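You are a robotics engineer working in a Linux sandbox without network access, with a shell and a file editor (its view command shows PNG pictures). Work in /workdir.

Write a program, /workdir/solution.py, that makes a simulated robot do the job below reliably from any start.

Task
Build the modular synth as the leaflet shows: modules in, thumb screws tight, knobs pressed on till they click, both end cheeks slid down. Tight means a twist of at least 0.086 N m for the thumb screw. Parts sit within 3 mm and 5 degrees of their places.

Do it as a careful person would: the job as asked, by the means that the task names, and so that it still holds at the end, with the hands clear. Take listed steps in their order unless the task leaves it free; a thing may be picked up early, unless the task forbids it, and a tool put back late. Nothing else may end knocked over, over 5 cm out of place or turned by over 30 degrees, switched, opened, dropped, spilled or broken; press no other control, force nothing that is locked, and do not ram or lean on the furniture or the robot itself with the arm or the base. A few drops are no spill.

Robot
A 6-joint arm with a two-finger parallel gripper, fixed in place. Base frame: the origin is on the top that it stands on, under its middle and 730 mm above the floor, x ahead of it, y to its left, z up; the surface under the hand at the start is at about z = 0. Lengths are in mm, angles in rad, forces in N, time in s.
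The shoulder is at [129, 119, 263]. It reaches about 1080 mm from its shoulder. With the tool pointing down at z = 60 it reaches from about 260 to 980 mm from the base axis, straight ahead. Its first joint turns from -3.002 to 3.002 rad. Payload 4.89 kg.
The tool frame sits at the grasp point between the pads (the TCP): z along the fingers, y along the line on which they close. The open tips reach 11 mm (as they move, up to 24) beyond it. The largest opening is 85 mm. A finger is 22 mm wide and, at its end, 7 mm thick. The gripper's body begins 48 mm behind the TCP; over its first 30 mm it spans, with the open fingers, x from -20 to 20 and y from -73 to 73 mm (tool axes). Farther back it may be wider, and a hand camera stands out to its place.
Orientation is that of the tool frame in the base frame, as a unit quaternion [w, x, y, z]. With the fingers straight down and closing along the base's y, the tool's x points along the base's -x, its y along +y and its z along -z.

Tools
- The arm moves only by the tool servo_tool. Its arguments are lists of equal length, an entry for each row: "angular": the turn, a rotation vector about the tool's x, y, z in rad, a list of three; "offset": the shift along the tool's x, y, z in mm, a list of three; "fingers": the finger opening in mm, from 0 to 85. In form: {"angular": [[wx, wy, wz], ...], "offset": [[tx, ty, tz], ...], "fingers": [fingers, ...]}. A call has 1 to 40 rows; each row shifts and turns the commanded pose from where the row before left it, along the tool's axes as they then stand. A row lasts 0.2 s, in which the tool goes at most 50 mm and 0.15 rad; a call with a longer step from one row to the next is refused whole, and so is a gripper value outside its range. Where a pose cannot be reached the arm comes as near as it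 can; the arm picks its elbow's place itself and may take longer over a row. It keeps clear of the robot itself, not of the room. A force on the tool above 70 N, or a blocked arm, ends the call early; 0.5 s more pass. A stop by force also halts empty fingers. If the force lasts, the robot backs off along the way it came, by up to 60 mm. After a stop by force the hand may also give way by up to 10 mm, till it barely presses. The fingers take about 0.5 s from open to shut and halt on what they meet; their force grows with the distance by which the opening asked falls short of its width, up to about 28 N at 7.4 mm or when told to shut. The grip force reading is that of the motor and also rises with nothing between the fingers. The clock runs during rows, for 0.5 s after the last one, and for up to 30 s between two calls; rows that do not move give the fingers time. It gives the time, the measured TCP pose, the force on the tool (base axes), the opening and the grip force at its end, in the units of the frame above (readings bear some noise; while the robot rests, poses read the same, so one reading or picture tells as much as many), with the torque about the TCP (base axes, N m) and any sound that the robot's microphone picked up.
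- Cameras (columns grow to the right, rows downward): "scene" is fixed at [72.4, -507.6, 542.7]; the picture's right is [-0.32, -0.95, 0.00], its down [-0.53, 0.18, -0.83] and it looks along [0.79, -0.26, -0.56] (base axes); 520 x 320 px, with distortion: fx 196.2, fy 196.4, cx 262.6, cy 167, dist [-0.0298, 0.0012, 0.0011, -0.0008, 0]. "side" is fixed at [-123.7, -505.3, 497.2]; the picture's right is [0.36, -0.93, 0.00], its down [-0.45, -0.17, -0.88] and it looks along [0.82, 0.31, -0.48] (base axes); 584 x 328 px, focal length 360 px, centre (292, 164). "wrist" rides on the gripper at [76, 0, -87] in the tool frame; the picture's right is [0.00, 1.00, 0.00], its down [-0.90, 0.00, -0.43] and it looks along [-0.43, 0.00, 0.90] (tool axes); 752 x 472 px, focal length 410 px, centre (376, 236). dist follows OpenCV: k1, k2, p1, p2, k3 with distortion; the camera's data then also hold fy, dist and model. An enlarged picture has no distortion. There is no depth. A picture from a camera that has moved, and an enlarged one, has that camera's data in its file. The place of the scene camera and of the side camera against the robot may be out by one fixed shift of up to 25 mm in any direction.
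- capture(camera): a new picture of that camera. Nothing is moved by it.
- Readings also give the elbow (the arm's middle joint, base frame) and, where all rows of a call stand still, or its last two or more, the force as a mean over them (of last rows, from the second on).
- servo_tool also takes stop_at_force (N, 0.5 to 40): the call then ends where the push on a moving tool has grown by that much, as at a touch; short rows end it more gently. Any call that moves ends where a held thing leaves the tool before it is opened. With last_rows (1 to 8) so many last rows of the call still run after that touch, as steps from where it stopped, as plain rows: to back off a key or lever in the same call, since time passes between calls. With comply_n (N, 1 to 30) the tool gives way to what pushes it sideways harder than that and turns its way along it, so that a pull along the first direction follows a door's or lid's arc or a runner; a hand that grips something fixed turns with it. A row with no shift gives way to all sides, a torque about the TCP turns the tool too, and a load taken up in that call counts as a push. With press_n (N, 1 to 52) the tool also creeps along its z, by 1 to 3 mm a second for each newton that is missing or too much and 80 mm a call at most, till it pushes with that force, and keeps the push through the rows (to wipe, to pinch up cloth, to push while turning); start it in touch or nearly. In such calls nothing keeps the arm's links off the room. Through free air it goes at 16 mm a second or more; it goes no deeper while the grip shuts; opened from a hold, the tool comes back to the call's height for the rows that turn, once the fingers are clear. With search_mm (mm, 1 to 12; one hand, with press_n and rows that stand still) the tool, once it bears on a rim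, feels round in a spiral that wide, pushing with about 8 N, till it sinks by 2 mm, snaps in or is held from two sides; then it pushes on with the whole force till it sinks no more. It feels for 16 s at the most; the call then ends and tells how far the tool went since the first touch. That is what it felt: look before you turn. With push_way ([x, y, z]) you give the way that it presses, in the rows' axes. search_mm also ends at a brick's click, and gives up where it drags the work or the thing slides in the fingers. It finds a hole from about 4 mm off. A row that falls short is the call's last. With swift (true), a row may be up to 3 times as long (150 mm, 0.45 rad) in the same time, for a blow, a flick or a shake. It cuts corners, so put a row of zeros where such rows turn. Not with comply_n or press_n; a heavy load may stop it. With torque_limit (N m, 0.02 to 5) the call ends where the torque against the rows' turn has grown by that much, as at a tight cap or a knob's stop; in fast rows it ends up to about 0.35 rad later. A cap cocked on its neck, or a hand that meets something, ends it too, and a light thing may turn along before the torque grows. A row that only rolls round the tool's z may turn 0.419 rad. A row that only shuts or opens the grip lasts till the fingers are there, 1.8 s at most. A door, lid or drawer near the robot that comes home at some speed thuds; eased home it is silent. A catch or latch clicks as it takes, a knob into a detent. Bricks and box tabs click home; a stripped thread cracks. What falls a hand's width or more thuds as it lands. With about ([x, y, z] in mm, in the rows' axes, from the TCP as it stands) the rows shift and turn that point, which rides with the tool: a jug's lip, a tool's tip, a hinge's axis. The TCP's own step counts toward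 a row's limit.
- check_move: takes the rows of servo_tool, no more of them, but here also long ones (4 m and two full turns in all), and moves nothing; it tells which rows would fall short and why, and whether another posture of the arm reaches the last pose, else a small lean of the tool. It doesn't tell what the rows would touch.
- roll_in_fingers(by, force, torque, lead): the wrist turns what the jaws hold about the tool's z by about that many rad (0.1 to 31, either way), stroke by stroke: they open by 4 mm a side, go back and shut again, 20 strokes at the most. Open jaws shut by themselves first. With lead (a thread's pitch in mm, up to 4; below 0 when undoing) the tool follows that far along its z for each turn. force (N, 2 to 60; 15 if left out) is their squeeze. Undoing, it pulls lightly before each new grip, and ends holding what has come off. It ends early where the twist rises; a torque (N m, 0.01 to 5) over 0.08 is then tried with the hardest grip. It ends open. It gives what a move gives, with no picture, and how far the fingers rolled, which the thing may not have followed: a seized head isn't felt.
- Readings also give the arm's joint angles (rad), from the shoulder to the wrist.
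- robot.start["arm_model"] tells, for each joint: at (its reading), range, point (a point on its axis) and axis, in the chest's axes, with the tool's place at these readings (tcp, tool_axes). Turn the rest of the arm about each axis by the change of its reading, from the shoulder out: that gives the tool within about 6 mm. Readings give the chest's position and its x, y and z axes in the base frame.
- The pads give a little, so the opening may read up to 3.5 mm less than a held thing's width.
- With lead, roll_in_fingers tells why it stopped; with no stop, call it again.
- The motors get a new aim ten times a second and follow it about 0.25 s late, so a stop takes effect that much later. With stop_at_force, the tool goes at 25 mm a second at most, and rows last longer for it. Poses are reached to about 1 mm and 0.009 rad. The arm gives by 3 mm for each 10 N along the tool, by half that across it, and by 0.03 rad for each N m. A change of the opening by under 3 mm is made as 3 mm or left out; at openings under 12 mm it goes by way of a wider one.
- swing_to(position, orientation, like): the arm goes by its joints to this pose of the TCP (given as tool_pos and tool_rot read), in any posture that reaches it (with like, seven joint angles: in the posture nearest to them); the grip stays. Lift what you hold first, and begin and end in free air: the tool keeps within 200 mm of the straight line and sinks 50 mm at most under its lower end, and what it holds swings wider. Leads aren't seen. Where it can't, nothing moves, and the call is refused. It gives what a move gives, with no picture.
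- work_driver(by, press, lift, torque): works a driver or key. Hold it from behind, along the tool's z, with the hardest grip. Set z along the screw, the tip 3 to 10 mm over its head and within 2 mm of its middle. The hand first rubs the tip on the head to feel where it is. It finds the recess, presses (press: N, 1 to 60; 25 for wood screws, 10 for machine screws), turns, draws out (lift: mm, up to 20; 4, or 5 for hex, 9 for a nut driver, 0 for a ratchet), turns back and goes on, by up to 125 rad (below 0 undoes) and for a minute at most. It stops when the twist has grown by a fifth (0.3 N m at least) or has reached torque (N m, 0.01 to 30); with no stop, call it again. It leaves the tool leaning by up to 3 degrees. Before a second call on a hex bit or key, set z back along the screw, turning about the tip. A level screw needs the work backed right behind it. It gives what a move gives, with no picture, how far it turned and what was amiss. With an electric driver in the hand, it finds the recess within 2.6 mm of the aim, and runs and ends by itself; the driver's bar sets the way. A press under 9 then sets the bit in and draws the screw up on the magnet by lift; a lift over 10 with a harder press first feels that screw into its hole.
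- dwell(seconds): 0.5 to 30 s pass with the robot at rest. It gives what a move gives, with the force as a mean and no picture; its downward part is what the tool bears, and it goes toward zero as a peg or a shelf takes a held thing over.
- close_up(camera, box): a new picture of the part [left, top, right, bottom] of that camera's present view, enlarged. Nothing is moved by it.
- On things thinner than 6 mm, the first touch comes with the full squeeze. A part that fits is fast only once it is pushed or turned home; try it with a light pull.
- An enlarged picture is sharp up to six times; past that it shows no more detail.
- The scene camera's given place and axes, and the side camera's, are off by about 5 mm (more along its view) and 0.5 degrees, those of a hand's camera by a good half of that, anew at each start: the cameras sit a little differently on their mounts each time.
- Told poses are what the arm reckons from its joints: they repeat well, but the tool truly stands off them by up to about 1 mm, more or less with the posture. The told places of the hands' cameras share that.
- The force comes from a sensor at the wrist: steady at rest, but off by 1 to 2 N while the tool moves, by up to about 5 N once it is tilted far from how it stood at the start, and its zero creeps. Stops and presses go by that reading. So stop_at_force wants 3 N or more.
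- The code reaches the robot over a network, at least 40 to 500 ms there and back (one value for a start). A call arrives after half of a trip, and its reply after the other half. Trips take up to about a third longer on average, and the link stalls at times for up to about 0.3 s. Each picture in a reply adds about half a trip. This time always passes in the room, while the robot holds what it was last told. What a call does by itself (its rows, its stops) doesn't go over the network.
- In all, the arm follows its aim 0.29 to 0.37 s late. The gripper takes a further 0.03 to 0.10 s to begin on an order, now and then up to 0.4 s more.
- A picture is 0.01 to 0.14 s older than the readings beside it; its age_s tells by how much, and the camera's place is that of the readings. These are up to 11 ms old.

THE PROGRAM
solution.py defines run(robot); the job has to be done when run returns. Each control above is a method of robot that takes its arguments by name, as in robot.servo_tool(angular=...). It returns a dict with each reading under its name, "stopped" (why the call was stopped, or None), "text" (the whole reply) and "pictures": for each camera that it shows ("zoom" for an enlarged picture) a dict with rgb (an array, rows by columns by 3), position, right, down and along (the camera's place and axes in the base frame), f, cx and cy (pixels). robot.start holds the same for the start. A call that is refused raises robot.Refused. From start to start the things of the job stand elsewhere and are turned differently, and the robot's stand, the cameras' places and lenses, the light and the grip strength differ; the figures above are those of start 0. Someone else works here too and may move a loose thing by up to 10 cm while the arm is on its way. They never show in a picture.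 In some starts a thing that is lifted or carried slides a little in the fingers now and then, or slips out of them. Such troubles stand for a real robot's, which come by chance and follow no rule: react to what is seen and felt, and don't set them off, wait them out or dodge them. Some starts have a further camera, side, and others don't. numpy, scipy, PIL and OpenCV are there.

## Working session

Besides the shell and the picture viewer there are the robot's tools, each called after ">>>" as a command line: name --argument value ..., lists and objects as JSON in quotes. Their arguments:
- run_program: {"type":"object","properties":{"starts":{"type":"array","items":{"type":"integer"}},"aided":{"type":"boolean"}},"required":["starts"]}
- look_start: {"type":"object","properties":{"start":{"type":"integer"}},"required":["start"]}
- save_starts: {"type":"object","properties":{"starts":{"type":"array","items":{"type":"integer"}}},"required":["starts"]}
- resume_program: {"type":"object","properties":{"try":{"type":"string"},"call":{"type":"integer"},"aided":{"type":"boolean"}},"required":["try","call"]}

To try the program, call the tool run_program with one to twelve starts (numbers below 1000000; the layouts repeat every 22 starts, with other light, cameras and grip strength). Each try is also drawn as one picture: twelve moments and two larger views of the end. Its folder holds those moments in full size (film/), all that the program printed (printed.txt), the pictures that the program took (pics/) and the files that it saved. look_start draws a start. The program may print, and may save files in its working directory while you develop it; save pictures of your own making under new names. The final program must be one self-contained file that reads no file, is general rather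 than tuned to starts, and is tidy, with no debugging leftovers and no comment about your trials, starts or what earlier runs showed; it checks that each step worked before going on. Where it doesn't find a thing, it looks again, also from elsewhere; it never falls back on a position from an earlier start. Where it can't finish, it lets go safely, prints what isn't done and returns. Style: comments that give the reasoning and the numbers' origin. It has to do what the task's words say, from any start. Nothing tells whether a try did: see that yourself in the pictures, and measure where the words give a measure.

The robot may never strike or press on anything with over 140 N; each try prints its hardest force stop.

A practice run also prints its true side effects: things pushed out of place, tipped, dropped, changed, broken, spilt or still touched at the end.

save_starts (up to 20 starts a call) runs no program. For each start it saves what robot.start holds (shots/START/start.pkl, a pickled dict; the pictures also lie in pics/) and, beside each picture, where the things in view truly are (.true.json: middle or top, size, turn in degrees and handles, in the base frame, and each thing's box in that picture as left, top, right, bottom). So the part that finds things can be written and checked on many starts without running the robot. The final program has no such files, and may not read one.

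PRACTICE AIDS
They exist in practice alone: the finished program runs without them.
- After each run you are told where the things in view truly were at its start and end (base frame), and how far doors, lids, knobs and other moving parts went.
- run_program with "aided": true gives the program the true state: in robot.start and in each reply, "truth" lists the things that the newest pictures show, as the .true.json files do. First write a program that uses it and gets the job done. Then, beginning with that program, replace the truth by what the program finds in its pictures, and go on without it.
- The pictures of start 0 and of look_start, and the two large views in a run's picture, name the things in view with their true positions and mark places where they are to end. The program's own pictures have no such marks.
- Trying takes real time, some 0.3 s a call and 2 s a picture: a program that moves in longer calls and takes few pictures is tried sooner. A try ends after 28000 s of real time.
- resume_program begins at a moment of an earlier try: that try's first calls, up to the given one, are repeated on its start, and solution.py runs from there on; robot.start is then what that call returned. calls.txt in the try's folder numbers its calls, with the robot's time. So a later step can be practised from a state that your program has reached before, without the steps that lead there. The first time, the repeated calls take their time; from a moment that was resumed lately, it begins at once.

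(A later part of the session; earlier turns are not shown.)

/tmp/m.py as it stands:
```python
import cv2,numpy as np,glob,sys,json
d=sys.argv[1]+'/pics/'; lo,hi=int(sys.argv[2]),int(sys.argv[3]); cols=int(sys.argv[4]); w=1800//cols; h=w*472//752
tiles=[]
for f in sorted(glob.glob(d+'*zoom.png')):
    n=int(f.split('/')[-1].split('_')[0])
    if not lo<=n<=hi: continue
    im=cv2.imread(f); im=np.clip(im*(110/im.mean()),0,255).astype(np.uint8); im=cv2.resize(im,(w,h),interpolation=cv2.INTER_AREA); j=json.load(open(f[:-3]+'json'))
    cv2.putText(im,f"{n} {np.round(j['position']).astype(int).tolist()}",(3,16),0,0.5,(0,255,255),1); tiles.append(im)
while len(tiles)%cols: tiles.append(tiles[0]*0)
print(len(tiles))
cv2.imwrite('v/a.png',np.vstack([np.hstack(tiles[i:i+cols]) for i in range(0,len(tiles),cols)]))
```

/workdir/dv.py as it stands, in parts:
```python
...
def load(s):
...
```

```bash
cd /workdir && sed -n 2061,2164p solution.py; sed -n 1880,1986p solution.py
```

```text
        arm.opening = arm.width
        arm.rise(60, 15)
        if "torque asked" not in (stopped or ""):
            raise Trouble(f"the {seat.label} did not come tight: {stopped}")

    def press(self, seat, height, force):
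        """Push a part down with the closed fingertips."""
        arm, world = self.arm, self.world
        top = apply(world.seated(seat).frame, (0, 0, seat.shape.high[2]))
        tool = self.hand_over(top + max(height, 0) * Z, 0.0, 30, yaw_of(world.skiff.frame) + np.arange(4) * np.pi / 2)
        arm.along(shift(4 * Z) @ tool, step=8, touch=TOUCH)
        # The arm gives by 0.3 mm for each newton.
        arm.along(shift(-(max(height, 0) + 0.3 * force + 4) * Z) @ tool, step=1.5, touch=force)
        arm.along(shift(40 * Z) @ tool, step=15)

    def finish(self, seat, sounds):
        """Do what a part needs after it is let go, and check that it is home."""
        arm = self.arm
        height = self.measure_seated(seat)
        for force in (22, 28, 34):
            if seat.shape is SCREW:
                self.tighten(seat, height)
            elif seat.shape is KNOB or height > 1.5:
                self.press(seat, height, force)
            else:
                return
            height = self.measure_seated(seat)
            if height < 1.5 and (seat.shape is not KNOB or any("snap" in sound for sound in arm.heard[sounds:])):
                return
        raise Trouble(f"the {seat.label} is not home: it stands {height:.1f} mm high")

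    def withdraw(self):
        """Back off upward from wherever a step broke off. No plan is needed for the way just come."""
        arm = self.arm
        with contextlib.suppress(Trouble):
            # A grasp that broke off half done is undone first, or the part would drop later on.
            if arm.held is None and arm.opening < arm.width - 3:
                arm.set_fingers(arm.width + LET_GO)
            arm.along(shift(np.clip(200 - arm.tool[2, 3], 0, 70) * Z) @ arm.aimed, step=5, touch=3 * TOUCH)

    def unburden(self, seat):
        """Set down what is held, if possible so that it can be taken straight to its seat again."""
        part, world = self.arm.carried, self.world
        stopovers = world.stopovers(part.shape, RESTS[part.shape][0][0], world.free_spots(None))
        good = (stopover for stopover in stopovers if world.leads_on(part, world.place_of(seat), stopover))
        self.put_down(itertools.chain(good, world.last_resorts(part)))

    def build(self, seat):
        """One step of the leaflet. After a mishap, everything is looked for anew."""
        arm, world, sounds, trouble = self.arm, self.world, len(self.arm.heard), None
        for _ in range(ATTEMPTS):
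            try:
                if trouble or not self.has_skiff:
                    self.survey()
                # A fresh grasp is the cure for a part that sits badly in the fingers.
                if arm.held and not isinstance(trouble, Lost):
                    self.unburden(seat)
                if seat not in world.filled:
                    if arm.held is None:
                        self.fetch(seat)
                    sounds = len(arm.heard)
                    self.insert(seat)
                self.finish(seat, sounds)
                self.finished.append(seat)
                world.barred, world.caution = [], 1.0
                return
            except Trouble as latest:
                trouble = latest
                print(f"{seat.label}: {trouble}")
                self.withdraw()
        raise Trouble(f"giving up on the {seat.label}")

    def review(self):
        """Look over the whole synth, and name each seat whose part does not show in it."""
        world = self.world
        pictures = self.look_from_both_sides(world.assembly, world.skiff.frame[:3, 1], 0.3, 330)
        for seat in self.seats:
            part, others = world.seated(seat), world.things(but=seat)
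            if max(support(fit_resting(part, [picture], others, 2), [picture], others) for picture in pictures) < SURE:
                yield seat

    def work(self):
        for seat in self.seats:
            self.build(seat)
        for seat in self.review():
            self.finished.remove(seat)
            self.build(seat)

    def leave(self):
        """End with empty hands, clear of the work."""
        if self.arm.held:
            self.put_down(self.world.last_resorts(self.arm.carried))
        self.travel(HUB, 85.0)


def run(robot):
    builder = Builder(robot)
    for stage in (builder.work, builder.leave):
        try:
            stage()
        except Trouble as trouble:
            print(trouble)
    left = [seat.label for seat in builder.seats if seat not in builder.finished]
    print("Not done: " + ", ".join(left) if left else "The synth is built.")
        arm.set_fingers(0.0)
        # A part that lies askew or has toppled may turn between the pads, and only needs to be held.
        low, high = (7, grasp.width + 9) if grasp.askew or part.stage else (grasp.width - 2.5, grasp.width + 2.5)
        if not low < arm.width < high:
            self.back_out(grasp, f"the fingers closed to {arm.width:.0f} mm on the {part.name}, not {grasp.width:.0f}")
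        world.loose.remove(part)
        arm.held, arm.held_width = grasp.held, min(arm.width, grasp.width)
        arm.along(shift(UNSEAT * Z) @ tool, correction @ grasp.lifted, step=12)

    def back_out(self, grasp, reason):
        """Give up a grasp, and see to it that the next one is different."""
        self.world.barred.append(grasp.tool)
        self.arm.set_fingers(grasp.opening)
        self.arm.along(grasp.hover)
        raise Lost(reason)

    def measure_held(self, picture):
        arm = self.arm
        worth, seen = fit_held(arm.carried, picture.of_carried(), apply(arm.tool, (tip_depth(arm.held_width) - 6) * Z))
        if worth < SURE:
            raise Trouble(f"the {seen.name} does not sit in the fingers as it should")
        arm.held = seen.at(inverse(arm.tool) @ seen.frame)

    def let_go(self):
        arm = self.arm
        part, arm.held = arm.carried, None
        arm.set_fingers(arm.held_width + LET_GO)
        arm.rise(70, 12)
        return part

    def put_down(self, places):
        """Set what is held on the table, in the first of the places that the hand can get to."""
        arm, world = self.arm, self.world
        for place in places:
            for tool in world.ways_to(place, arm.held, arm.held_width, world.things())[:1]:
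                self.travel(shift(30 * Z) @ tool)
                arm.along(shift(-4 * Z) @ tool, step=2, touch=TOUCH)
                world.loose.insert(0, self.let_go().at(place.frame))
                return
        raise Trouble(f"there is no place to put the {arm.held.name} down")

    # ---- building ----

    def refit(self, seat, picture):
        """Refit the skiff, and the module that a seat belongs to."""
        world = self.world
        others = world.around_assembly()
        seen = fit(world.assembly, [picture], others, [[4, 0, 0, 0, 0, 0], [0, 4, 0, 0, 0, 0], [0, 0, 0, 0, 0, 0.02]],
                   world.seated(seat).middle, reach=4)
        if support(seen, [picture], others) < SURE:
            raise Lost("the skiff is no longer where it was")
        world.skiff = world.skiff.at(seen.frame)
        if seat.host:
            module = fit_resting(world.seated(seat.host), [picture], world.things(but=seat.host), reach=1.5)
            world.offsets[seat.host] = inverse(world.skiff.frame) @ module.frame @ inverse(seat.host.frame)

    def measure_skiff(self, seat):
        """Measure a seat and what the hand holds in one picture, so that they share its errors."""
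        arm = self.arm
        picture = arm.picture(self.world.seated(seat.host or seat), *[arm.carried] if arm.held else [], margin=15)
        if arm.held:
            self.measure_held(picture)
        self.refit(seat, picture)

    def measure_hole(self, seat):
        """Where a screw's hole shows, from where it was thought to be, while the tip rests beside it.

        The camera sees a held screw at a flat slant, at which height and distance cannot be told apart.
        With the tip and the hole in one plane, a picture gives the step between them all the same.
        """
        arm, world = self.arm, self.world
        picture = arm.picture(arm.carried, margin=12)
        self.measure_held(picture)
        module, tip = world.seated(seat.host), arm.carried.frame[:3, 3]
        sight, above = tip - picture.eye, apply(inverse(module.frame), tip)[2] - PANEL_TOP
        if abs(above) > 3.5:
            raise Trouble(f"the screw's tip met something {above:.0f} mm above the panel")
        guess = module.at(shift(above * sight / sight[2]) @ module.frame)
        seen = fit(guess, [picture], world.things(but=seat.host), [[2, 0, 0, 0, 0, 0], [0, 2, 0, 0, 0, 0]], reach=2)
        return seen.middle - module.middle

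    def aim(self, seat, offset, near=None):
        """The tool pose, turned like the present one, that has the held part at an offset from its seat."""
        arm, frame = self.arm, self.world.seated(seat).frame @ shift(offset)
        if seat.shape.flanks:
            frame = frame @ turn(yaw_of(inverse(frame) @ (arm.aimed if near is None else near) @ arm.held.frame) * Z)
        return frame @ inverse(arm.held.frame)

    def lower(self, seat, miss):
        """Try to lower the held part into its seat. If it lands on something else, lift it off again."""
        arm, ((outward, meets), *_, (_, last)) = self.arm, seat.way
        arm.along(self.aim(seat, (outward, 0, meets + 5)), step=10, touch=2 * TOUCH)
        self.measure_skiff(seat)
        # A part that ends on something is sent 2 mm farther, so that the touch tells when it is there.
        way = [(outward, meets + 3), *seat.way[:-1], (0, last or -2)]
        stops = [self.aim(seat, (x + miss[0], miss[1], z)) for x, z in way]
        arm.along(stops[0], step=4)
        arm.along(*stops[1:], step=1.5, touch=2.5 * TOUCH)
        self.measure_held(arm.picture(arm.carried))
        height = (inverse(self.world.seated(seat).frame) @ arm.carried.frame)[2, 3]
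        if height > last + 2.5:
            arm.rise(meets + 5 - height, 4)
        return height <= last + 2.5

    def thread(self, seat, miss):
        """Try to stand the held screw in its hole. If it lands on the rim, lift it off again."""
        arm, ((_, meets), (_, last)) = self.arm, seat.way
```

```bash
cd /workdir && sed -n 150,260p runs/035_start308/calls.txt | tr '\n' ';'; ls runs/035_start308/pics | grep zoom.png | tr '\n' ' '
```

```text
150 352.6 s close_up;151 356.8 s servo_tool;152 356.9 s close_up;153 360.5 s servo_tool;154 421.5 s roll_in_fingers;155 480.9 s roll_in_fingers;156 513.4 s roll_in_fingers;157 515.2 s servo_tool;158 517.5 s servo_tool;159 517.6 s close_up;160 519.8 s servo_tool;161 519.9 s close_up;162 528.4 s servo_tool;163 528.5 s close_up;164 533.2 s servo_tool;165 534.8 s servo_tool;166 537.4 s servo_tool;167 545.8 s servo_tool;168 550.1 s servo_tool;169 551.6 s servo_tool;170 553.8 s servo_tool;171 561.4 s servo_tool;172 561.5 s close_up;173 568.0 s servo_tool;174 568.1 s close_up;175 572.9 s servo_tool;176 574.4 s servo_tool;177 577.0 s servo_tool;178 583.2 s servo_tool;179 583.4 s close_up;180 586.3 s servo_tool;181 588.2 s servo_tool;182 588.3 s close_up;183 590.2 s servo_tool;184 592.4 s servo_tool;185 593.8 s servo_tool;186 595.0 s servo_tool;187 596.8 s servo_tool;188 596.9 s close_up;189 598.8 s servo_tool;190 601.0 s servo_tool;191 602.6 s servo_tool;192 603.8 s servo_tool;193 605.6 s servo_tool;194 605.7 s close_up;195 607.7 s servo_tool;196 609.5 s servo_tool;197 610.9 s servo_tool;198 612.1 s servo_tool;199 613.9 s servo_tool;200 614.0 s close_up;201 616.1 s servo_tool;202 618.3 s servo_tool;203 619.9 s servo_tool;204 622.1 s servo_tool;205 627.9 s servo_tool;206 628.0 s close_up;207 629.9 s servo_tool;208 632.9 s servo_tool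;209 633.1 s capture;210 635.2 s servo_tool;211 635.3 s capture;212 637.4 s servo_tool;213 637.5 s capture;214 639.6 s servo_tool;215 639.7 s capture;216 642.8 s servo_tool;217 643.0 s capture;218 646.0 s servo_tool;219 646.2 s capture;220 648.3 s servo_tool;221 648.4 s capture;222 650.5 s servo_tool;223 650.6 s capture;224 654.5 s servo_tool;225 654.7 s capture;226 684.2 s servo_tool;227 684.3 s close_up;228 692.0 s servo_tool;229 692.2 s close_up;230 696.9 s servo_tool;231 698.5 s servo_tool;232 701.0 s servo_tool;233 704.0 s servo_tool;234 708.6 s servo_tool;235 710.1 s servo_tool;236 712.3 s servo_tool;237 715.2 s servo_tool;238 715.3 s close_up;239 722.5 s servo_tool;240 722.7 s close_up;241 727.4 s servo_tool;242 728.9 s servo_tool;243 731.5 s servo_tool;244 737.6 s servo_tool;245 737.7 s close_up;246 740.3 s servo_tool;247 741.7 s servo_tool;248 741.8 s close_up;249 745.9 s servo_tool;250 749.1 s servo_tool;251 749.2 s capture;252 751.3 s servo_tool;253 751.4 s capture;254 753.5 s servo_tool;255 753.6 s capture;256 755.7 s servo_tool;257 755.8 s capture;258 758.9 s servo_tool;259 759.0 s capture;260 762.1 s servo_tool;028_zoom.png 030_zoom.png 033_zoom.png 035_zoom.png 038_zoom.png 041_zoom.png 043_zoom.png 050_zoom.png 052_zoom.png 056_zoom.png 061_zoom.png 063_zoom.png 066_zoom.png 072_zoom.png 074_zoom.png 078_zoom.png 083_zoom.png 086_zoom.png 088_zoom.png 120_zoom.png 122_zoom.png 128_zoom.png 130_zoom.png 134_zoom.png 138_zoom.png 140_zoom.png 143_zoom.png 148_zoom.png 151_zoom.png 154_zoom.png 159_zoom.png 161_zoom.png 163_zoom.png 169_zoom.png 172_zoom.png 179_zoom.png 181_zoom.png 191_zoom.png 193_zoom.png 195_zoom.png 205_zoom.png 207_zoom.png 213_zoom.png 216_zoom.png 222_zoom.png 228_zoom.png 235_zoom.png 241_zoom.png 264_zoom.png 266_zoom.png 275_zoom.png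 278_zoom.png 283_zoom.png 286_zoom.png 315_zoom.png 317_zoom.png 322_zoom.png 325_zoom.png 354_zoom.png 356_zoom.png 361_zoom.png 364_zoom.png 393_zoom.png 395_zoom.png 400_zoom.png 403_zoom.png 429_zoom.png 431_zoom.png 437_zoom.png 440_zoom.png 468_zoom.png 470_zoom.png 475_zoom.png 478_zoom.png 506_zoom.png 508_zoom.png 514_zoom.png 517_zoom.png 545_zoom.png 547_zoom.png 552_zoom.png 555_zoom.png 561_zoom.png 567_zoom.png 573_zoom.png 575_zoom.png 584_zoom.png 586_zoom.png 588_zoom.png 597_zoom.png 599_zoom.png 604_zoom.png 607_zoom.png 613_zoom.png 620_zoom.png 622_zoom.png 630_zoom.png 651_zoom.png 653_zoom.png 659_zoom.png 662_zoom.png 668_zoom.png 674_zoom.png 676_zoom.png 684_zoom.png 686_zoom.png 689_zoom.png 694_zoom.png 696_zoom.png 699_zoom.png 703_zoom.png 709_zoom.png 711_zoom.png 713_zoom.png 718_zoom.png 720_zoom.png 723_zoom.png 727_zoom.png 733_zoom.png 735_zoom.png 737_zoom.png 743_zoom.png 745_zoom.png 748_zoom.png 752_zoom.png 758_zoom.png 760_zoom.png 762_zoom.png 767_zoom.png 769_zoom.png 772_zoom.png 776_zoom.png 782_zoom.png 784_zoom.png 786_zoom.png 791_zoom.png 793_zoom.png 796_zoom.png 801_zoom.png 807_zoom.png 809_zoom.png 811_zoom.png 820_zoom.png 822_zoom.png 827_zoom.png 829_zoom.png 832_zoom.png 836_zoom.png 842_zoom.png 844_zoom.png 846_zoom.png 851_zoom.png 853_zoom.png 857_zoom.png 861_zoom.png 867_zoom.png 869_zoom.png 871_zoom.png 876_zoom.png 878_zoom.png 881_zoom.png 885_zoom.png 891_zoom.png 893_zoom.png 895_zoom.png 897_zoom.png 902_zoom.png 904_zoom.png 907_zoom.png 911_zoom.png 913_zoom.png 915_zoom.png 918_zoom.png 923_zoom.png 925_zoom.png 928_zoom.png 932_zoom.png 934_zoom.png 936_zoom.png 
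```

```bash
cd /workdir && ./py /tmp/m.py runs/035_start308 190 290 4
```

```text
20
```

View /workdir/v/a.png

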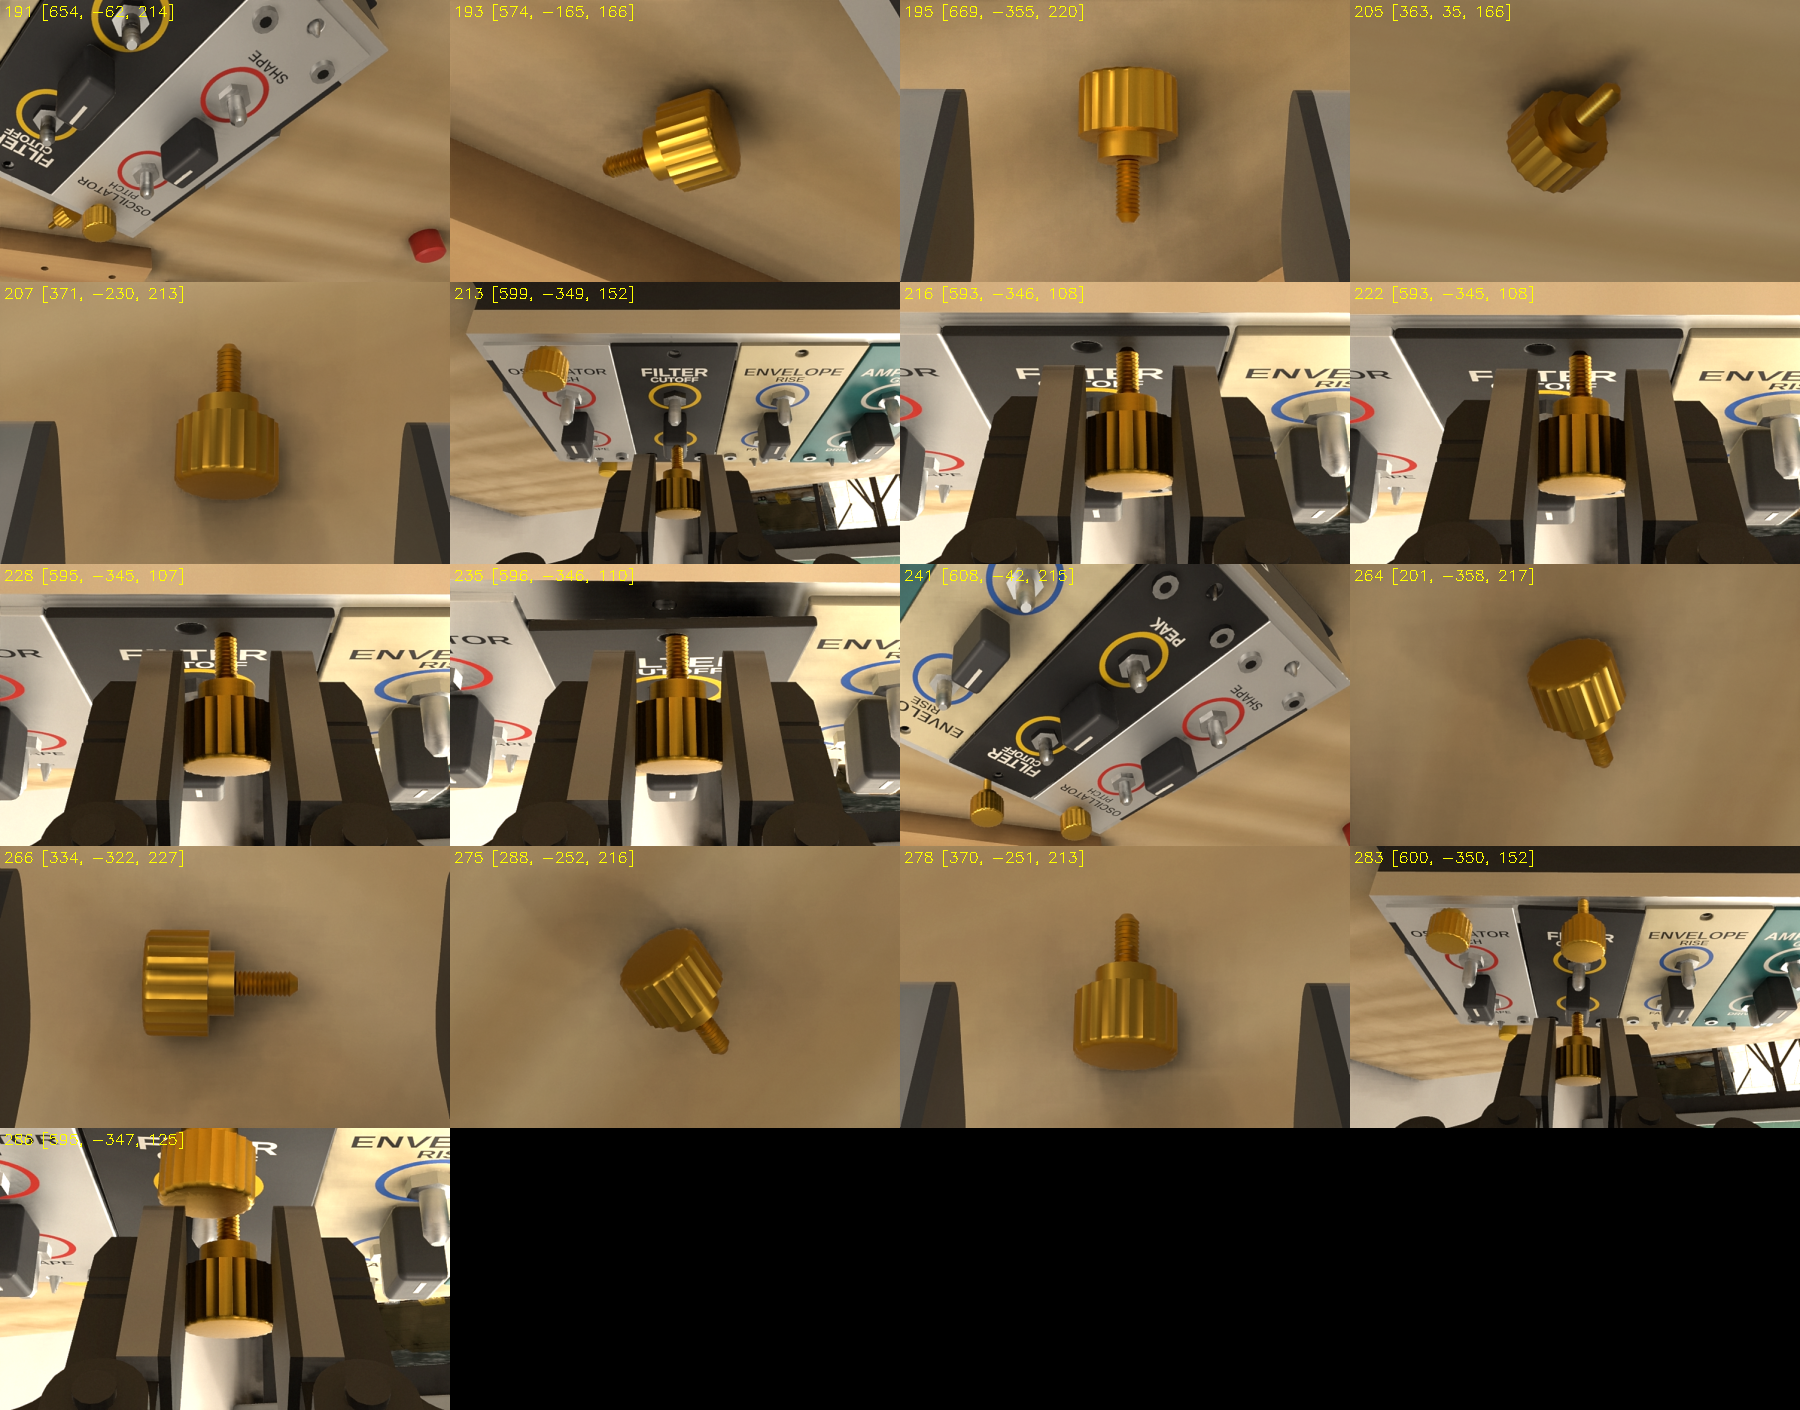

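```bash
cd /workdir && ./py /tmp/m.py runs/035_start308 470 625 5
```

```text
25
```

View /workdir/v/a.png

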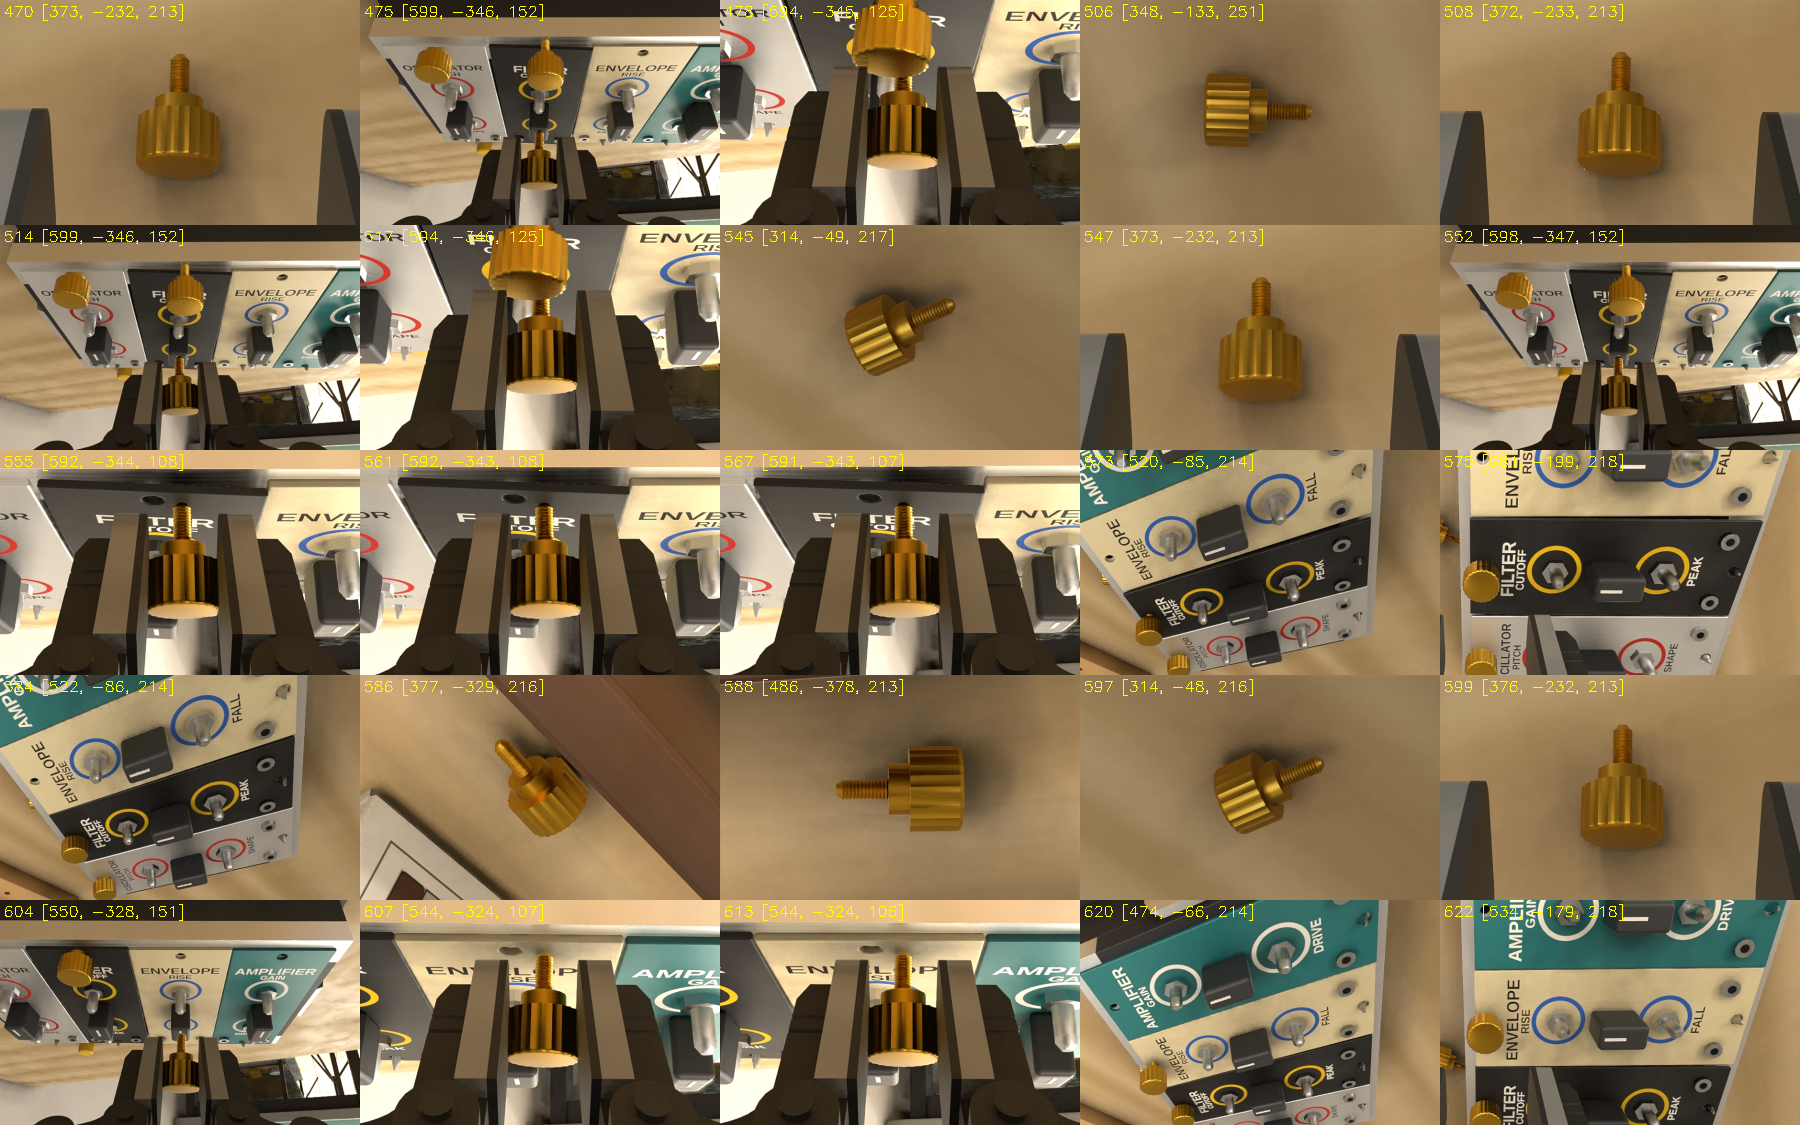

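```bash
cd /workdir && cat > /tmp/pr.py <<'E'
import glob,json,numpy as np
for d in sorted(glob.glob('runs/03[2-5]_start*')):
    seq=[];out=[]
    for f in sorted(glob.glob(d+'/pics/*zoom.json'),key=lambda f:int(f.split('/')[-1].split('_')[0])):
        j=json.load(open(f)); p=np.array(j['position']); n=int(f.split('/')[-1].split('_')[0])
        if p[2]<135 and (not seq or np.linalg.norm(p-seq[-1][1])<12): seq.append((n,p))
        else:
            if seq: out.append(seq)
            seq=[(n,p)] if p[2]<135 else []
    print(d[5:],' | '.join(f"{s[0][0]}:"+','.join(f"{p[2]-s[0][1][2]:.1f}" for n,p in s[1:]) for s in out))
E
./py /tmp/pr.py; grep -n "PROBES\|BESIDE\|^TOUCH\|^ATTEMPTS\|PANEL_TOP =" -B2 solution.py | head -60
```

```text
032_start100 154: | 199: | 243: | 274:-1.9
032_start101 171: | 215: | 257: | 298:
032_start107 153: | 197:-1.3 | 246: | 273: | 276:
032_start129 149: | 153:-0.4,0.1,-0.4,0.3,0.3,-0.3,0.4,-0.5,-0.2,-0.2,-0.7 | 265: | 268:0.4,1.5,0.6,-0.3,-0.3,0.5 | 348: | 376: | 379:0.9,1.0,0.2,0.9,0.2,1.6,1.0,0.2,0.1,1.0,0.5 | 483: | 486:0.0 | 530: | 533:-1.1,-0.8,-0.8,-1.9,-0.7,-0.9,-1.0,-0.1,-0.5,-1.0,-1.4 | 639: | 642:-0.7,-0.8,-0.4,-1.2,-1.1,-1.5,0.1,-0.4,-0.4,-0.4
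032_start85 196: | 279: | 307: | 310: | 337: | 340:-0.1
032_start93 149: | 152: | 196: | 238:1.2,2.0 | 293:1.1,1.5,1.4,1.4
032_start94 198: | 243: | 287: | 329:
032_start95 209:-1.3,-1.3 | 295: | 339:
032_start96 153: | 182: | 185: | 227: | 269: | 322: | 325:
032_start97 207: | 210:0.3 | 256: | 259:-1.1,-0.9 | 313:0.1 | 593: | 699: | 805:
032_start98 78: | 152: | 270: | 273: | 315: | 318:-0.6 | 382: | 385: | 462: | 465:
032_start99 142: | 202: | 206: | 248: | 290:
033_start200 134: | 137: | 201: | 245: | 288:
033_start201 196: | 241: | 283: | 324: | 402:-11.1
033_start202 140: | 184: | 227: | 270:
033_start203 167: | 210: | 238: | 241: | 337:
033_start204 179: | 224: | 267: | 310:
033_start205 150: | 154: | 199:0.9 | 233: | 236: | 274: | 277:1.0,0.3,1.7,1.7,2.1,1.6
033_start206 187: | 231: | 258: | 261: | 303: | 357: | 360:
033_start207 198:-1.0 | 247: | 315: | 318:
033_start208 76: | 150: | 210: | 213: | 253: | 256: | 295: | 298: | 377:-11.6
033_start209 151: | 155: | 187: | 227: | 230: | 273:
033_start210 185: | 218: | 261:-1.7 | 310:
033_start211 186:-0.6,-0.1,-1.2 | 236: | 279: | 320:
034_start212 168: | 197: | 200: | 227: | 230:-0.4,0.2,0.1 | 352: | 356:-1.1,-0.5,1.2
034_start213 139: | 183: | 227:-1.7 | 275:-1.9,-1.9,-0.4,-1.3,-1.2
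034_start214 182: | 185: | 226: | 229: | 268: | 271: | 309: | 312:
034_start215 165:-0.9 | 216: | 258:-0.5 | 294:0.0,-1.5,-1.3
034_start216 154: | 157: | 199: | 202: | 242: | 245:1.2,1.2,1.1,1.1,1.7,3.9,5.9,5.9,5.2 | 340: | 343:0.0
034_start217 185: | 225: | 229: | 256: | 259: | 298: | 301:-0.2,0.6
034_start218 170: | 214: | 257: | 435:
034_start219 183: | 226: | 268:-1.9 | 505:
034_start220 150: | 154:1.0 | 192:-1.5,-0.1 | 244: | 247:-1.9 | 292: | 295:
034_start221 150: | 154:-1.5 | 204:1.7 | 241: | 283: | 547:
034_start223 79: | 186: | 229: | 271: | 312: | 396: | 400:
034_start239 243: | 246:0.4 | 295:-1.7 | 343: | 385:
035_start300 149: | 153:0.8 | 203:-0.2 | 252:0.1 | 300: | 657:
035_start301 171: | 174: | 216: | 259:-1.3 | 306:
035_start302 184: | 187: | 228: | 231: | 270: | 273: | 311: | 314:
035_start303 178:-1.2,-0.8,-1.1 | 229:0.0,-0.4,0.8,2.1,1.5 | 302:0.1 | 338:-1.6,-1.8,-2.7
035_start304 182: | 186: | 227: | 231: | 271: | 274: | 313: | 316:
035_start305 185: | 228:-1.1 | 276: | 304: | 307:
035_start306 143:-1.6 | 194: | 238: | 282:
035_start307 181: | 224: | 266: | 374: | 377: | 527:
035_start308 172: | 216:-0.2,-1.6,1.9 | 286: | 325: | 364: | 403: | 440: | 478: | 517: | 555:-0.1,-0.9 | 607:-1.0 | 662:-0.1
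035_start309 198: | 241: | 271: | 312:-1.7 | 561:
035_start310 151: | 226: | 254: | 257: | 299:-0.8
035_start311 81: | 187: | 231: | 273: | 314:0.0,0.0 | 405:-10.7
1668-# Where a part lands beside its hole, the aim is shifted by each of these in turn (mm towards the camera,
1669-# and across). A picture tells least about the distance along its line of sight.
1670:PROBES = ((0, 0), (0.5, 0), (-0.8, 0), (1.5, 0), (0, 1), (0, -1), (2.5, 0), (-1.8, 0), (1, 1), (1, -1), (3.5, 0),
--
1672-
1673-# A screw's tip feels for the panel this far along the rail from its hole.
1674:BESIDE = 7.0
1675-
1676-# Mishaps come singly, so a step that has failed this often will not work.
1677:ATTEMPTS = 12
1678-
1679-# The wrist's force reading is off by up to 2 N while it moves, so a touch is twice that.
1680:TOUCH = 4.0
--
1985-        """Try to stand the held screw in its hole. If it lands on the rim, lift it off again."""
1986-        arm, ((_, meets), (_, last)) = self.arm, seat.way
1987:        arm.along(self.aim(seat, (BESIDE, 0, meets + 5)), step=10, touch=2 * TOUCH)
1988:        if not arm.along(self.aim(seat, (BESIDE, 0, meets - 7)), step=1.5, touch=TOUCH):
--
2008-        attempt = self.thread if seat.shape is SCREW else self.lower
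2009-        x, y, _ = apply(inverse(world.seated(seat).frame) @ arm.tool, CAMERA_AT)
2010:        if not any(attempt(seat, turn(np.arctan2(y, x) * Z)[:2, :2] @ miss) for miss in PROBES):
```

```bash
cd /workdir && grep -n "def along" -A48 solution.py; grep -n "def rise" -A8 solution.py; grep -n "class Seat" -A60 solution.py
```

```text
1591:    def along(self, *goals, step=20.0, touch=None):
1592-        """Go in straight lines through the goals, by step mm a row."""
1593-        legs = zip([self.aimed, *goals], goals)
1594-        return self.follow([row for leg in legs for row in straight(*leg, step)] + [goals[-1]], touch)
1595-
1596-    def rise(self, height, step=20.0):
1597-        self.along(shift(height * Z) @ self.aimed, step=step)
1598-
1599-    def set_fingers(self, opening):
1600-        self.opening = opening
1601-        self.follow([self.aimed] * 3)
1602-
1603-    def picture(self, *things, margin=10.0):
1604-        """A new wrist picture: the whole view, or enlarged so that things and a margin round them fill it."""
1605-        if things:
1606-            size, focal = self.optics
1607-            into = inverse(self.tool @ self.camera_in_tool @ self.lens.error)
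1608-            local = np.vstack([apply(into @ thing.frame, thing.shape.points) for thing in things])
1609-            depth = np.maximum(local[:, 2:], 30)
1610-            low, high = (np.clip(pick(size / 2 + focal * (local[:, :2] + side * margin) / depth, axis=0), 0, size)
1611-                         for pick, side in ((np.min, -1), (np.max, 1)))
1612-            # Enlarging shows more detail up to six times.
1613-            half = size / 2 * max(((high - low) / size).max(), 1 / 5.5)
1614-            middle = np.clip((low + high) / 2, half, size - half)
1615-            corners = np.rint(np.r_[middle - half, middle + half]).astype(int).tolist()
1616-            data = self.robot.close_up(camera="wrist", box=corners)["pictures"]["zoom"]
1617-        else:
1618-            data = self.robot.capture(camera="wrist")["pictures"]["wrist"]
1619-        return Picture(data, self.lens, self.tool, self.width, self.held and self.carried)
1620-
1621-
1622-# ------------------------------------------------------------------------------------------------
1623-# The job
1624-# ------------------------------------------------------------------------------------------------
1625-
1626-class Seat:
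1627-    """Where a part ends, in the skiff's frame.
1628-
1629-    host is the seat of the module that the part goes into, if any. way lists the points (outward, up)
1630-    by which it goes there: at the first it is about to meet what it fits into, and at the last the
1631-    fingers let go.
1632-    """
1633-
1634-    def __init__(self, label, name, shape, frame, host, way):
1635-        self.label, self.name, self.shape, self.frame, self.host, self.way = label, name, shape, frame, host, way
1636-
1637-
1638-def list_seats():
1639-    """The leaflet's steps in their order."""
1596:    def rise(self, height, step=20.0):
1597-        self.along(shift(height * Z) @ self.aimed, step=step)
1598-
1599-    def set_fingers(self, opening):
1600-        self.opening = opening
1601-        self.follow([self.aimed] * 3)
1602-
1603-    def picture(self, *things, margin=10.0):
1604-        """A new wrist picture: the whole view, or enlarged so that things and a margin round them fill it."""
1626:class Seat:
1627-    """Where a part ends, in the skiff's frame.
1628-
1629-    host is the seat of the module that the part goes into, if any. way lists the points (outward, up)
1630-    by which it goes there: at the first it is about to meet what it fits into, and at the last the
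1631-    fingers let go.
1632-    """
1633-
1634-    def __init__(self, label, name, shape, frame, host, way):
1635-        self.label, self.name, self.shape, self.frame, self.host, self.way = label, name, shape, frame, host, way
1636-
1637-
1638-def list_seats():
1639-    """The leaflet's steps in their order."""
1640-    panel = RAIL_TOP + PANEL_THICK
1641-    # A module's can has to pass between the rails, beside pins that end 59 mm up.
1642-    modules = [Seat(f"{name} module", name, MODULE, flat(x, 0, 0, MODULE_SEATED), None,
1643-                    [(0, 59 - MODULE_SEATED), (0, 0)]) for name, x in zip(MODULES, BAYS)]
1644-    # A tight screw's collar lies on the panel. It stands by itself once its tip is 2 mm into the rail.
1645-    screws = [Seat(f"thumb screw of the {module.name}", "screw", SCREW, flat(x, HOLE_Y, 0, panel - 10), module,
1646-                   [(0, 10), (0, 5.5)]) for module, x in zip(modules, BAYS)]
1647-    # A knob clicks home just above the nut, 11.5 mm down the shaft.
1648-    knobs = [Seat(f"{row} {name}", name, KNOB, flat(x, y, 0, panel + 3.5), module, [(0, 11.5), (0, 4)])
1649-             for name, module, x in zip(KNOBS, modules, BAYS) for row, y in (("rear", SHAFT_Y), ("front", -SHAFT_Y))]
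1650-    # A cheek keeps off the rails' ends until the dovetail's tapered top is in its slot, and ends on the
1651-    # floor plate. The inner finger cannot follow it below the panels.
1652-    cheeks = [Seat(f"{end} cheek", "cheek", CHEEK, flat(side * (RAIL_END + CHEEK_HALF + 0.3), 0, yaw, FLOOR_TOP), None,
1653-                   [(1.5, panel - FLOOR_TOP), (1.5, 40), (0, 35), (0, 9)])
1654-              for end, side, yaw in (("left", -1, np.pi), ("right", 1, 0))]
1655-    return modules + screws + knobs + cheeks
1656-
1657-
1658-# Camera places (x, y, z, yaw, pitch) for an overview: two rows along the table, above the leaflet's
1659-# top, and two views across it.
1660-STATIONS = ((250, -130, 480, 0, 0.2), (430, -130, 480, 0, 0.2), (610, -130, 480, 0, 0.2), (790, -100, 410, 0, -0.1),
1661-            (830, -200, 400, -1.3, 0), (750, -400, 410, 0, -0.1), (600, -400, 480, 0, 0.2), (420, -400, 480, 0, 0.2),
1662-            (240, -400, 480, 0, 0.2), (400, -130, 480, -1.8, 0.1))
1663-# Each new overview is shifted and turned (x, y, yaw), so that it sees what was hidden before.
1664-DETOURS = ((0, 0, 0), (-50, 50, -0.3), (25, -25, -0.5), (-20, 20, 0.25))
1665-# Views (yaw, pitch, distance) that differ enough to tell the camera's error from the skiff's place.
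1666-SKIFF_VIEWS = ((-2.2, 0.1, 280), (-0.9, -0.45, 300), (-0.2, 0.45, 400), (0.9, 0, 240), (2.2, 0.1, 280))
1667-
1668-# Where a part lands beside its hole, the aim is shifted by each of these in turn (mm towards the camera,
1669-# and across). A picture tells least about the distance along its line of sight.
1670-PROBES = ((0, 0), (0.5, 0), (-0.8, 0), (1.5, 0), (0, 1), (0, -1), (2.5, 0), (-1.8, 0), (1, 1), (1, -1), (3.5, 0),
1671-          (-2.8, 0))
1672-
1673-# A screw's tip feels for the panel this far along the rail from its hole.
1674-BESIDE = 7.0
1675-
1676-# Mishaps come singly, so a step that has failed this often will not work.
1677-ATTEMPTS = 12
1678-
1679-# The wrist's force reading is off by up to 2 N while it moves, so a touch is twice that.
1680-TOUCH = 4.0
1681-# The task asks for 0.086 N m; the wrist's reading of it wavers by about 0.02.
1682-TIGHT, PITCH = 0.11, 0.7
1683-
1684-
1685-class Builder:
1686-    def __init__(self, robot):
```

```bash
cd /workdir && sed -n 1685,1880p solution.py
```

```text
class Builder:
    def __init__(self, robot):
        self.arm, self.world = Arm(robot), World(Kinematics(robot.start))
        self.seats, self.finished = list_seats(), []
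        self.surveys, self.is_calibrated, self.has_skiff = 0, False, False

    # ---- moving and looking ----

    def travel(self, goal, opening=None):
        arm = self.arm
        if opening is not None and arm.held is None:
            arm.opening = opening
        width = arm.held_width if arm.held else arm.opening
        # Still rows give the fingers time to narrow, and at the end they let the arm, which lags by a
        # third of a second, come to rest before a picture.
        narrowing = [arm.aimed] * 3 if arm.width > width + 10 else []
        try:
            arm.follow(narrowing + self.world.route(arm.aimed, arm.joints, goal, width, arm.held) + [goal])
        except Blocked:
            self.world.barred.append(goal)
            raise

    def pictures_from(self, poses, *things):
        """Pictures from those of the poses that the arm can get to."""
        pictures = []
        for tool in poses:
            if self.world.spare(tool, 85, self.world.things(), self.arm.held) >= 10:
                self.travel(tool, 85.0)
                pictures.append(self.arm.picture(*things, margin=25))
        if len(pictures) < 3:
            raise Trouble("there are too few places to look from")
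        return pictures

    def find_view(self, thing, liking, nearest=250):
        """Go to the free place that shows a thing best, and whose line of sight is liked most."""
        # After each mishap another side is preferred a little, in case the view was to blame.
        side = 0.12 * (self.surveys > 1) * heading(2.4 * self.surveys)
        for away in nearest * np.array([1, 1.3, 1.7]):
            views = [(worth + liking(sight) + side @ sight, tool)
                     for tool, sight, worth in self.world.views(thing, away)]
            if views:
                return self.travel(best(views)[1], 85.0)
        raise Trouble(f"there is no place to look at the {thing.name} from")

    def look_at(self, thing, liking=lambda sight: 0.0, nearest=250):
        self.find_view(thing, liking, nearest)
        return self.arm.picture(thing, margin=14)

    def look_from_both_sides(self, thing, across, slant, nearest=250):
        return [self.look_at(thing, lambda sight: min(side * sight @ across, slant), nearest) for side in (-1, 1)]

    # ---- finding ----

    def survey(self):
        """Find the room, the skiff and all loose parts anew."""
        arm, world = self.arm, self.world
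        x, y, aside = DETOURS[self.surveys % len(DETOURS)]
        self.surveys += 1
        if world.room is None:
            arm.rise(max(380 - arm.tool[2, 3], 0), 40)
        pictures = self.pictures_from(shift(np.add(place, (x, y, 0))) @ downward(yaw + aside, pitch) @ shift(-CAMERA_AT)
                                      for *place, yaw, pitch in STATIONS)
        if not self.is_calibrated:
            arm.lens.error = pose()
            # Most of the middle of the work space is bare table.
            tints = [picture.sample(level(0, 5)[40:85, 25:85], picture.tints) for picture in pictures]
            arm.lens.table = np.nanmedian(tints, axis=(0, 1, 2))
        if not self.has_skiff or support(world.assembly, pictures, world.around_assembly()) < SURE:
            self.locate_skiff(pictures)
        survey = Survey(pictures)
        room = Room(survey)
        fixed = [world.skiff, *map(world.seated, world.filled)]
        for thing in fixed:
            survey.strike(thing)
        wanted = world.wanted(self.seats)
        if arm.held:
            wanted.remove(arm.held.name)
        world.strip, world.loose = find_parts(survey, wanted, [room.leaflet, *fixed])
        room.note_clutter(survey)
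        world.room = room
        if world.modules == len(BAYS):
            world.loose[:0] = find_strays(pictures, wanted[:1], world.skiff, world.things())

    def locate_skiff(self, overview):
        """Find the skiff and which way round it stands, and on first sight calibrate the camera on it."""
        arm, world = self.arm, self.world
        survey, self.has_skiff = Survey(overview), False
        room = Room(survey)
        skiff = find_skiff(survey, skiff_with(world.modules))
        survey.strike(skiff)
        room.note_clutter(survey)
        world.room, world.skiff, world.strip, world.loose = room, Thing("skiff", SKIFF, skiff.frame), None, []
        top = apply(skiff.frame, RAIL_TOP * Z)
        outward = np.arctan2(top[1], top[0] - 60) - 0.25
        views = [aimed_at(top, outward + yaw, pitch, away) for yaw, pitch, away in SKIFF_VIEWS]
        pictures = self.pictures_from(views, skiff)
        ends = [fit_resting(end, pictures, [], reach=12) for end in (skiff, turned_round(skiff))]
        if not self.is_calibrated:
            ends = [calibrate(arm.lens, ends[0], pictures)]
            ends.append(turned_round(ends[0]))
        skiff = max(ends, key=lambda end: evidence(end, pictures, []) if world.modules else hole_depth(end, pictures))
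        if not self.is_calibrated:
            skiff = calibrate(arm.lens, skiff, pictures + overview)
        # The bare skiff's edges are all sharp, and bear it out by about 0.9.
        if support(skiff, pictures, []) < (SURE if world.modules else 0.6):
            raise Lost("what looked like the skiff is something else")
        world.skiff, self.is_calibrated, self.has_skiff = world.skiff.at(skiff.frame), True, True

    def inspect(self, part):
        """Look closely at a loose part: is it there, is it what it seemed, and which way round is it?"""
        world, name = self.world, part.name
        others = world.things(but=part)
        if part.shape is CHEEK:
            # The slot shows in a slanting view of a broad face, and the other face is plain.
            pictures = self.look_from_both_sides(part, part.frame[:3, 0], 0.6)
        else:
            pictures = [self.look_at(part)]
        # Nothing else on the table looks like an upright module or cheek, so a dull one will do.
        worth, seen, least = 1.0, part, SURE if part.stage else (FAINT + SURE) / 2
        if part.shape.flanks:
            # A round thing may have rolled a little.
            middles = part.bulk, colour_middle(name, part.bulk, pictures[0])
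            worth, seen = best(find_small(name, x, y, pictures, others) for x, y, _ in middles)
            # Its shaded flank may take on the table's colour, so clear edges make up for a faint patch.
            least = FAINT if support(seen, pictures, others) > 0.65 else SURE
        if seen.shape is MODULE:
            seen = identify(seen, pictures, others)
        if seen.shape is KNOB and seen.stage == 1:
            # Only a look along a knob on its side tells which end has the bore.
            pictures = [self.look_at(seen, lambda sight: abs(sight @ seen.frame[:3, 2]))]
        if worth >= least and seen.shape is not SCREW:
            worth, seen = either_end(seen, pictures, others)
        if worth < least:
            part.name = "clutter"
            return False
        part.name, part.shape, part.frame = seen.name, seen.shape, seen.frame
        return seen.name == name

    def candidates(self, name):
        """The loose parts that a close look bears out as the kind wanted, the likeliest first.

        There are no more of them than empty seats; any further likeness belongs to something else.
        """
        parts = (part for part in list(self.world.loose) if part.name == name and self.inspect(part))
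        return itertools.islice(parts, self.world.wanted(self.seats).count(name))

    # ---- picking up and putting down ----

    def fetch(self, seat):
        """End up holding a part for the seat, in a grasp that can put it there."""
        place = self.world.place_of(seat)
        # At worst another part is moved out of the way, and this one is set down at every stage of RESTS.
        for _ in range(6):
            blocked = []
            for part in self.candidates(seat.name):
                grasp = self.world.direct_grasp(part, place)
                if grasp:
                    return self.take(part, grasp)
                if self.bring_nearer(part):
                    break
                blocked.append(part)
            else:
                blockers = (other for part in blocked for other in self.world.blockers(part, place))
                if not any(self.inspect(other) and self.bring_nearer(other) for other in blockers):
                    break
        self.world.barred.clear()
        if blocked:
            # The last stretch to a part goes by touch, so a cramped one is worth a try with less room.
            self.world.caution = 0.4
        raise Lost(f"no {seat.name} was found that the hand can get at")

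    def bring_nearer(self, part):
        """Move a part to a free place from which it can be taken to its seat. False if there is no way."""
        seat = next((seat for seat in self.seats if seat.name == part.name and seat not in self.world.filled), None)
        plan = seat and self.world.relay(part, self.world.place_of(seat))
        if plan:
            self.take(part, plan[0])
            self.put_down([plan[1]])
        return bool(plan)

    def take(self, part, grasp):
        arm, world = self.arm, self.world
        self.travel(grasp.hover, grasp.opening)
        pictures, others = [arm.picture(part)], world.things(but=part)
        seen = fit_resting(part, pictures, others, reach=4)
        if merit(seen, pictures, others) < FAINT:
            raise Lost(f"the {part.name} is no longer where it was")
        correction = seen.frame @ inverse(part.frame)
        tool, part.frame = correction @ grasp.tool, seen.frame
        touched = arm.along(between(correction @ grasp.hover, tool, 0.5), tool, step=5, touch=TOUCH)
        if touched and distance(arm.tool, tool) > 2.5:
            self.back_out(grasp, f"the hand met something on its way to the {part.name}")
        if part.shape.flanks and abs(tool[2, 1]) > 0.2:
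            # The upper finger of a rolled hand gets a hold on a low part only if the lower one is on the table.
            arm.along(shift(-4 * Z) @ tool, step=1.5, touch=TOUCH)
        arm.set_fingers(0.0)
```

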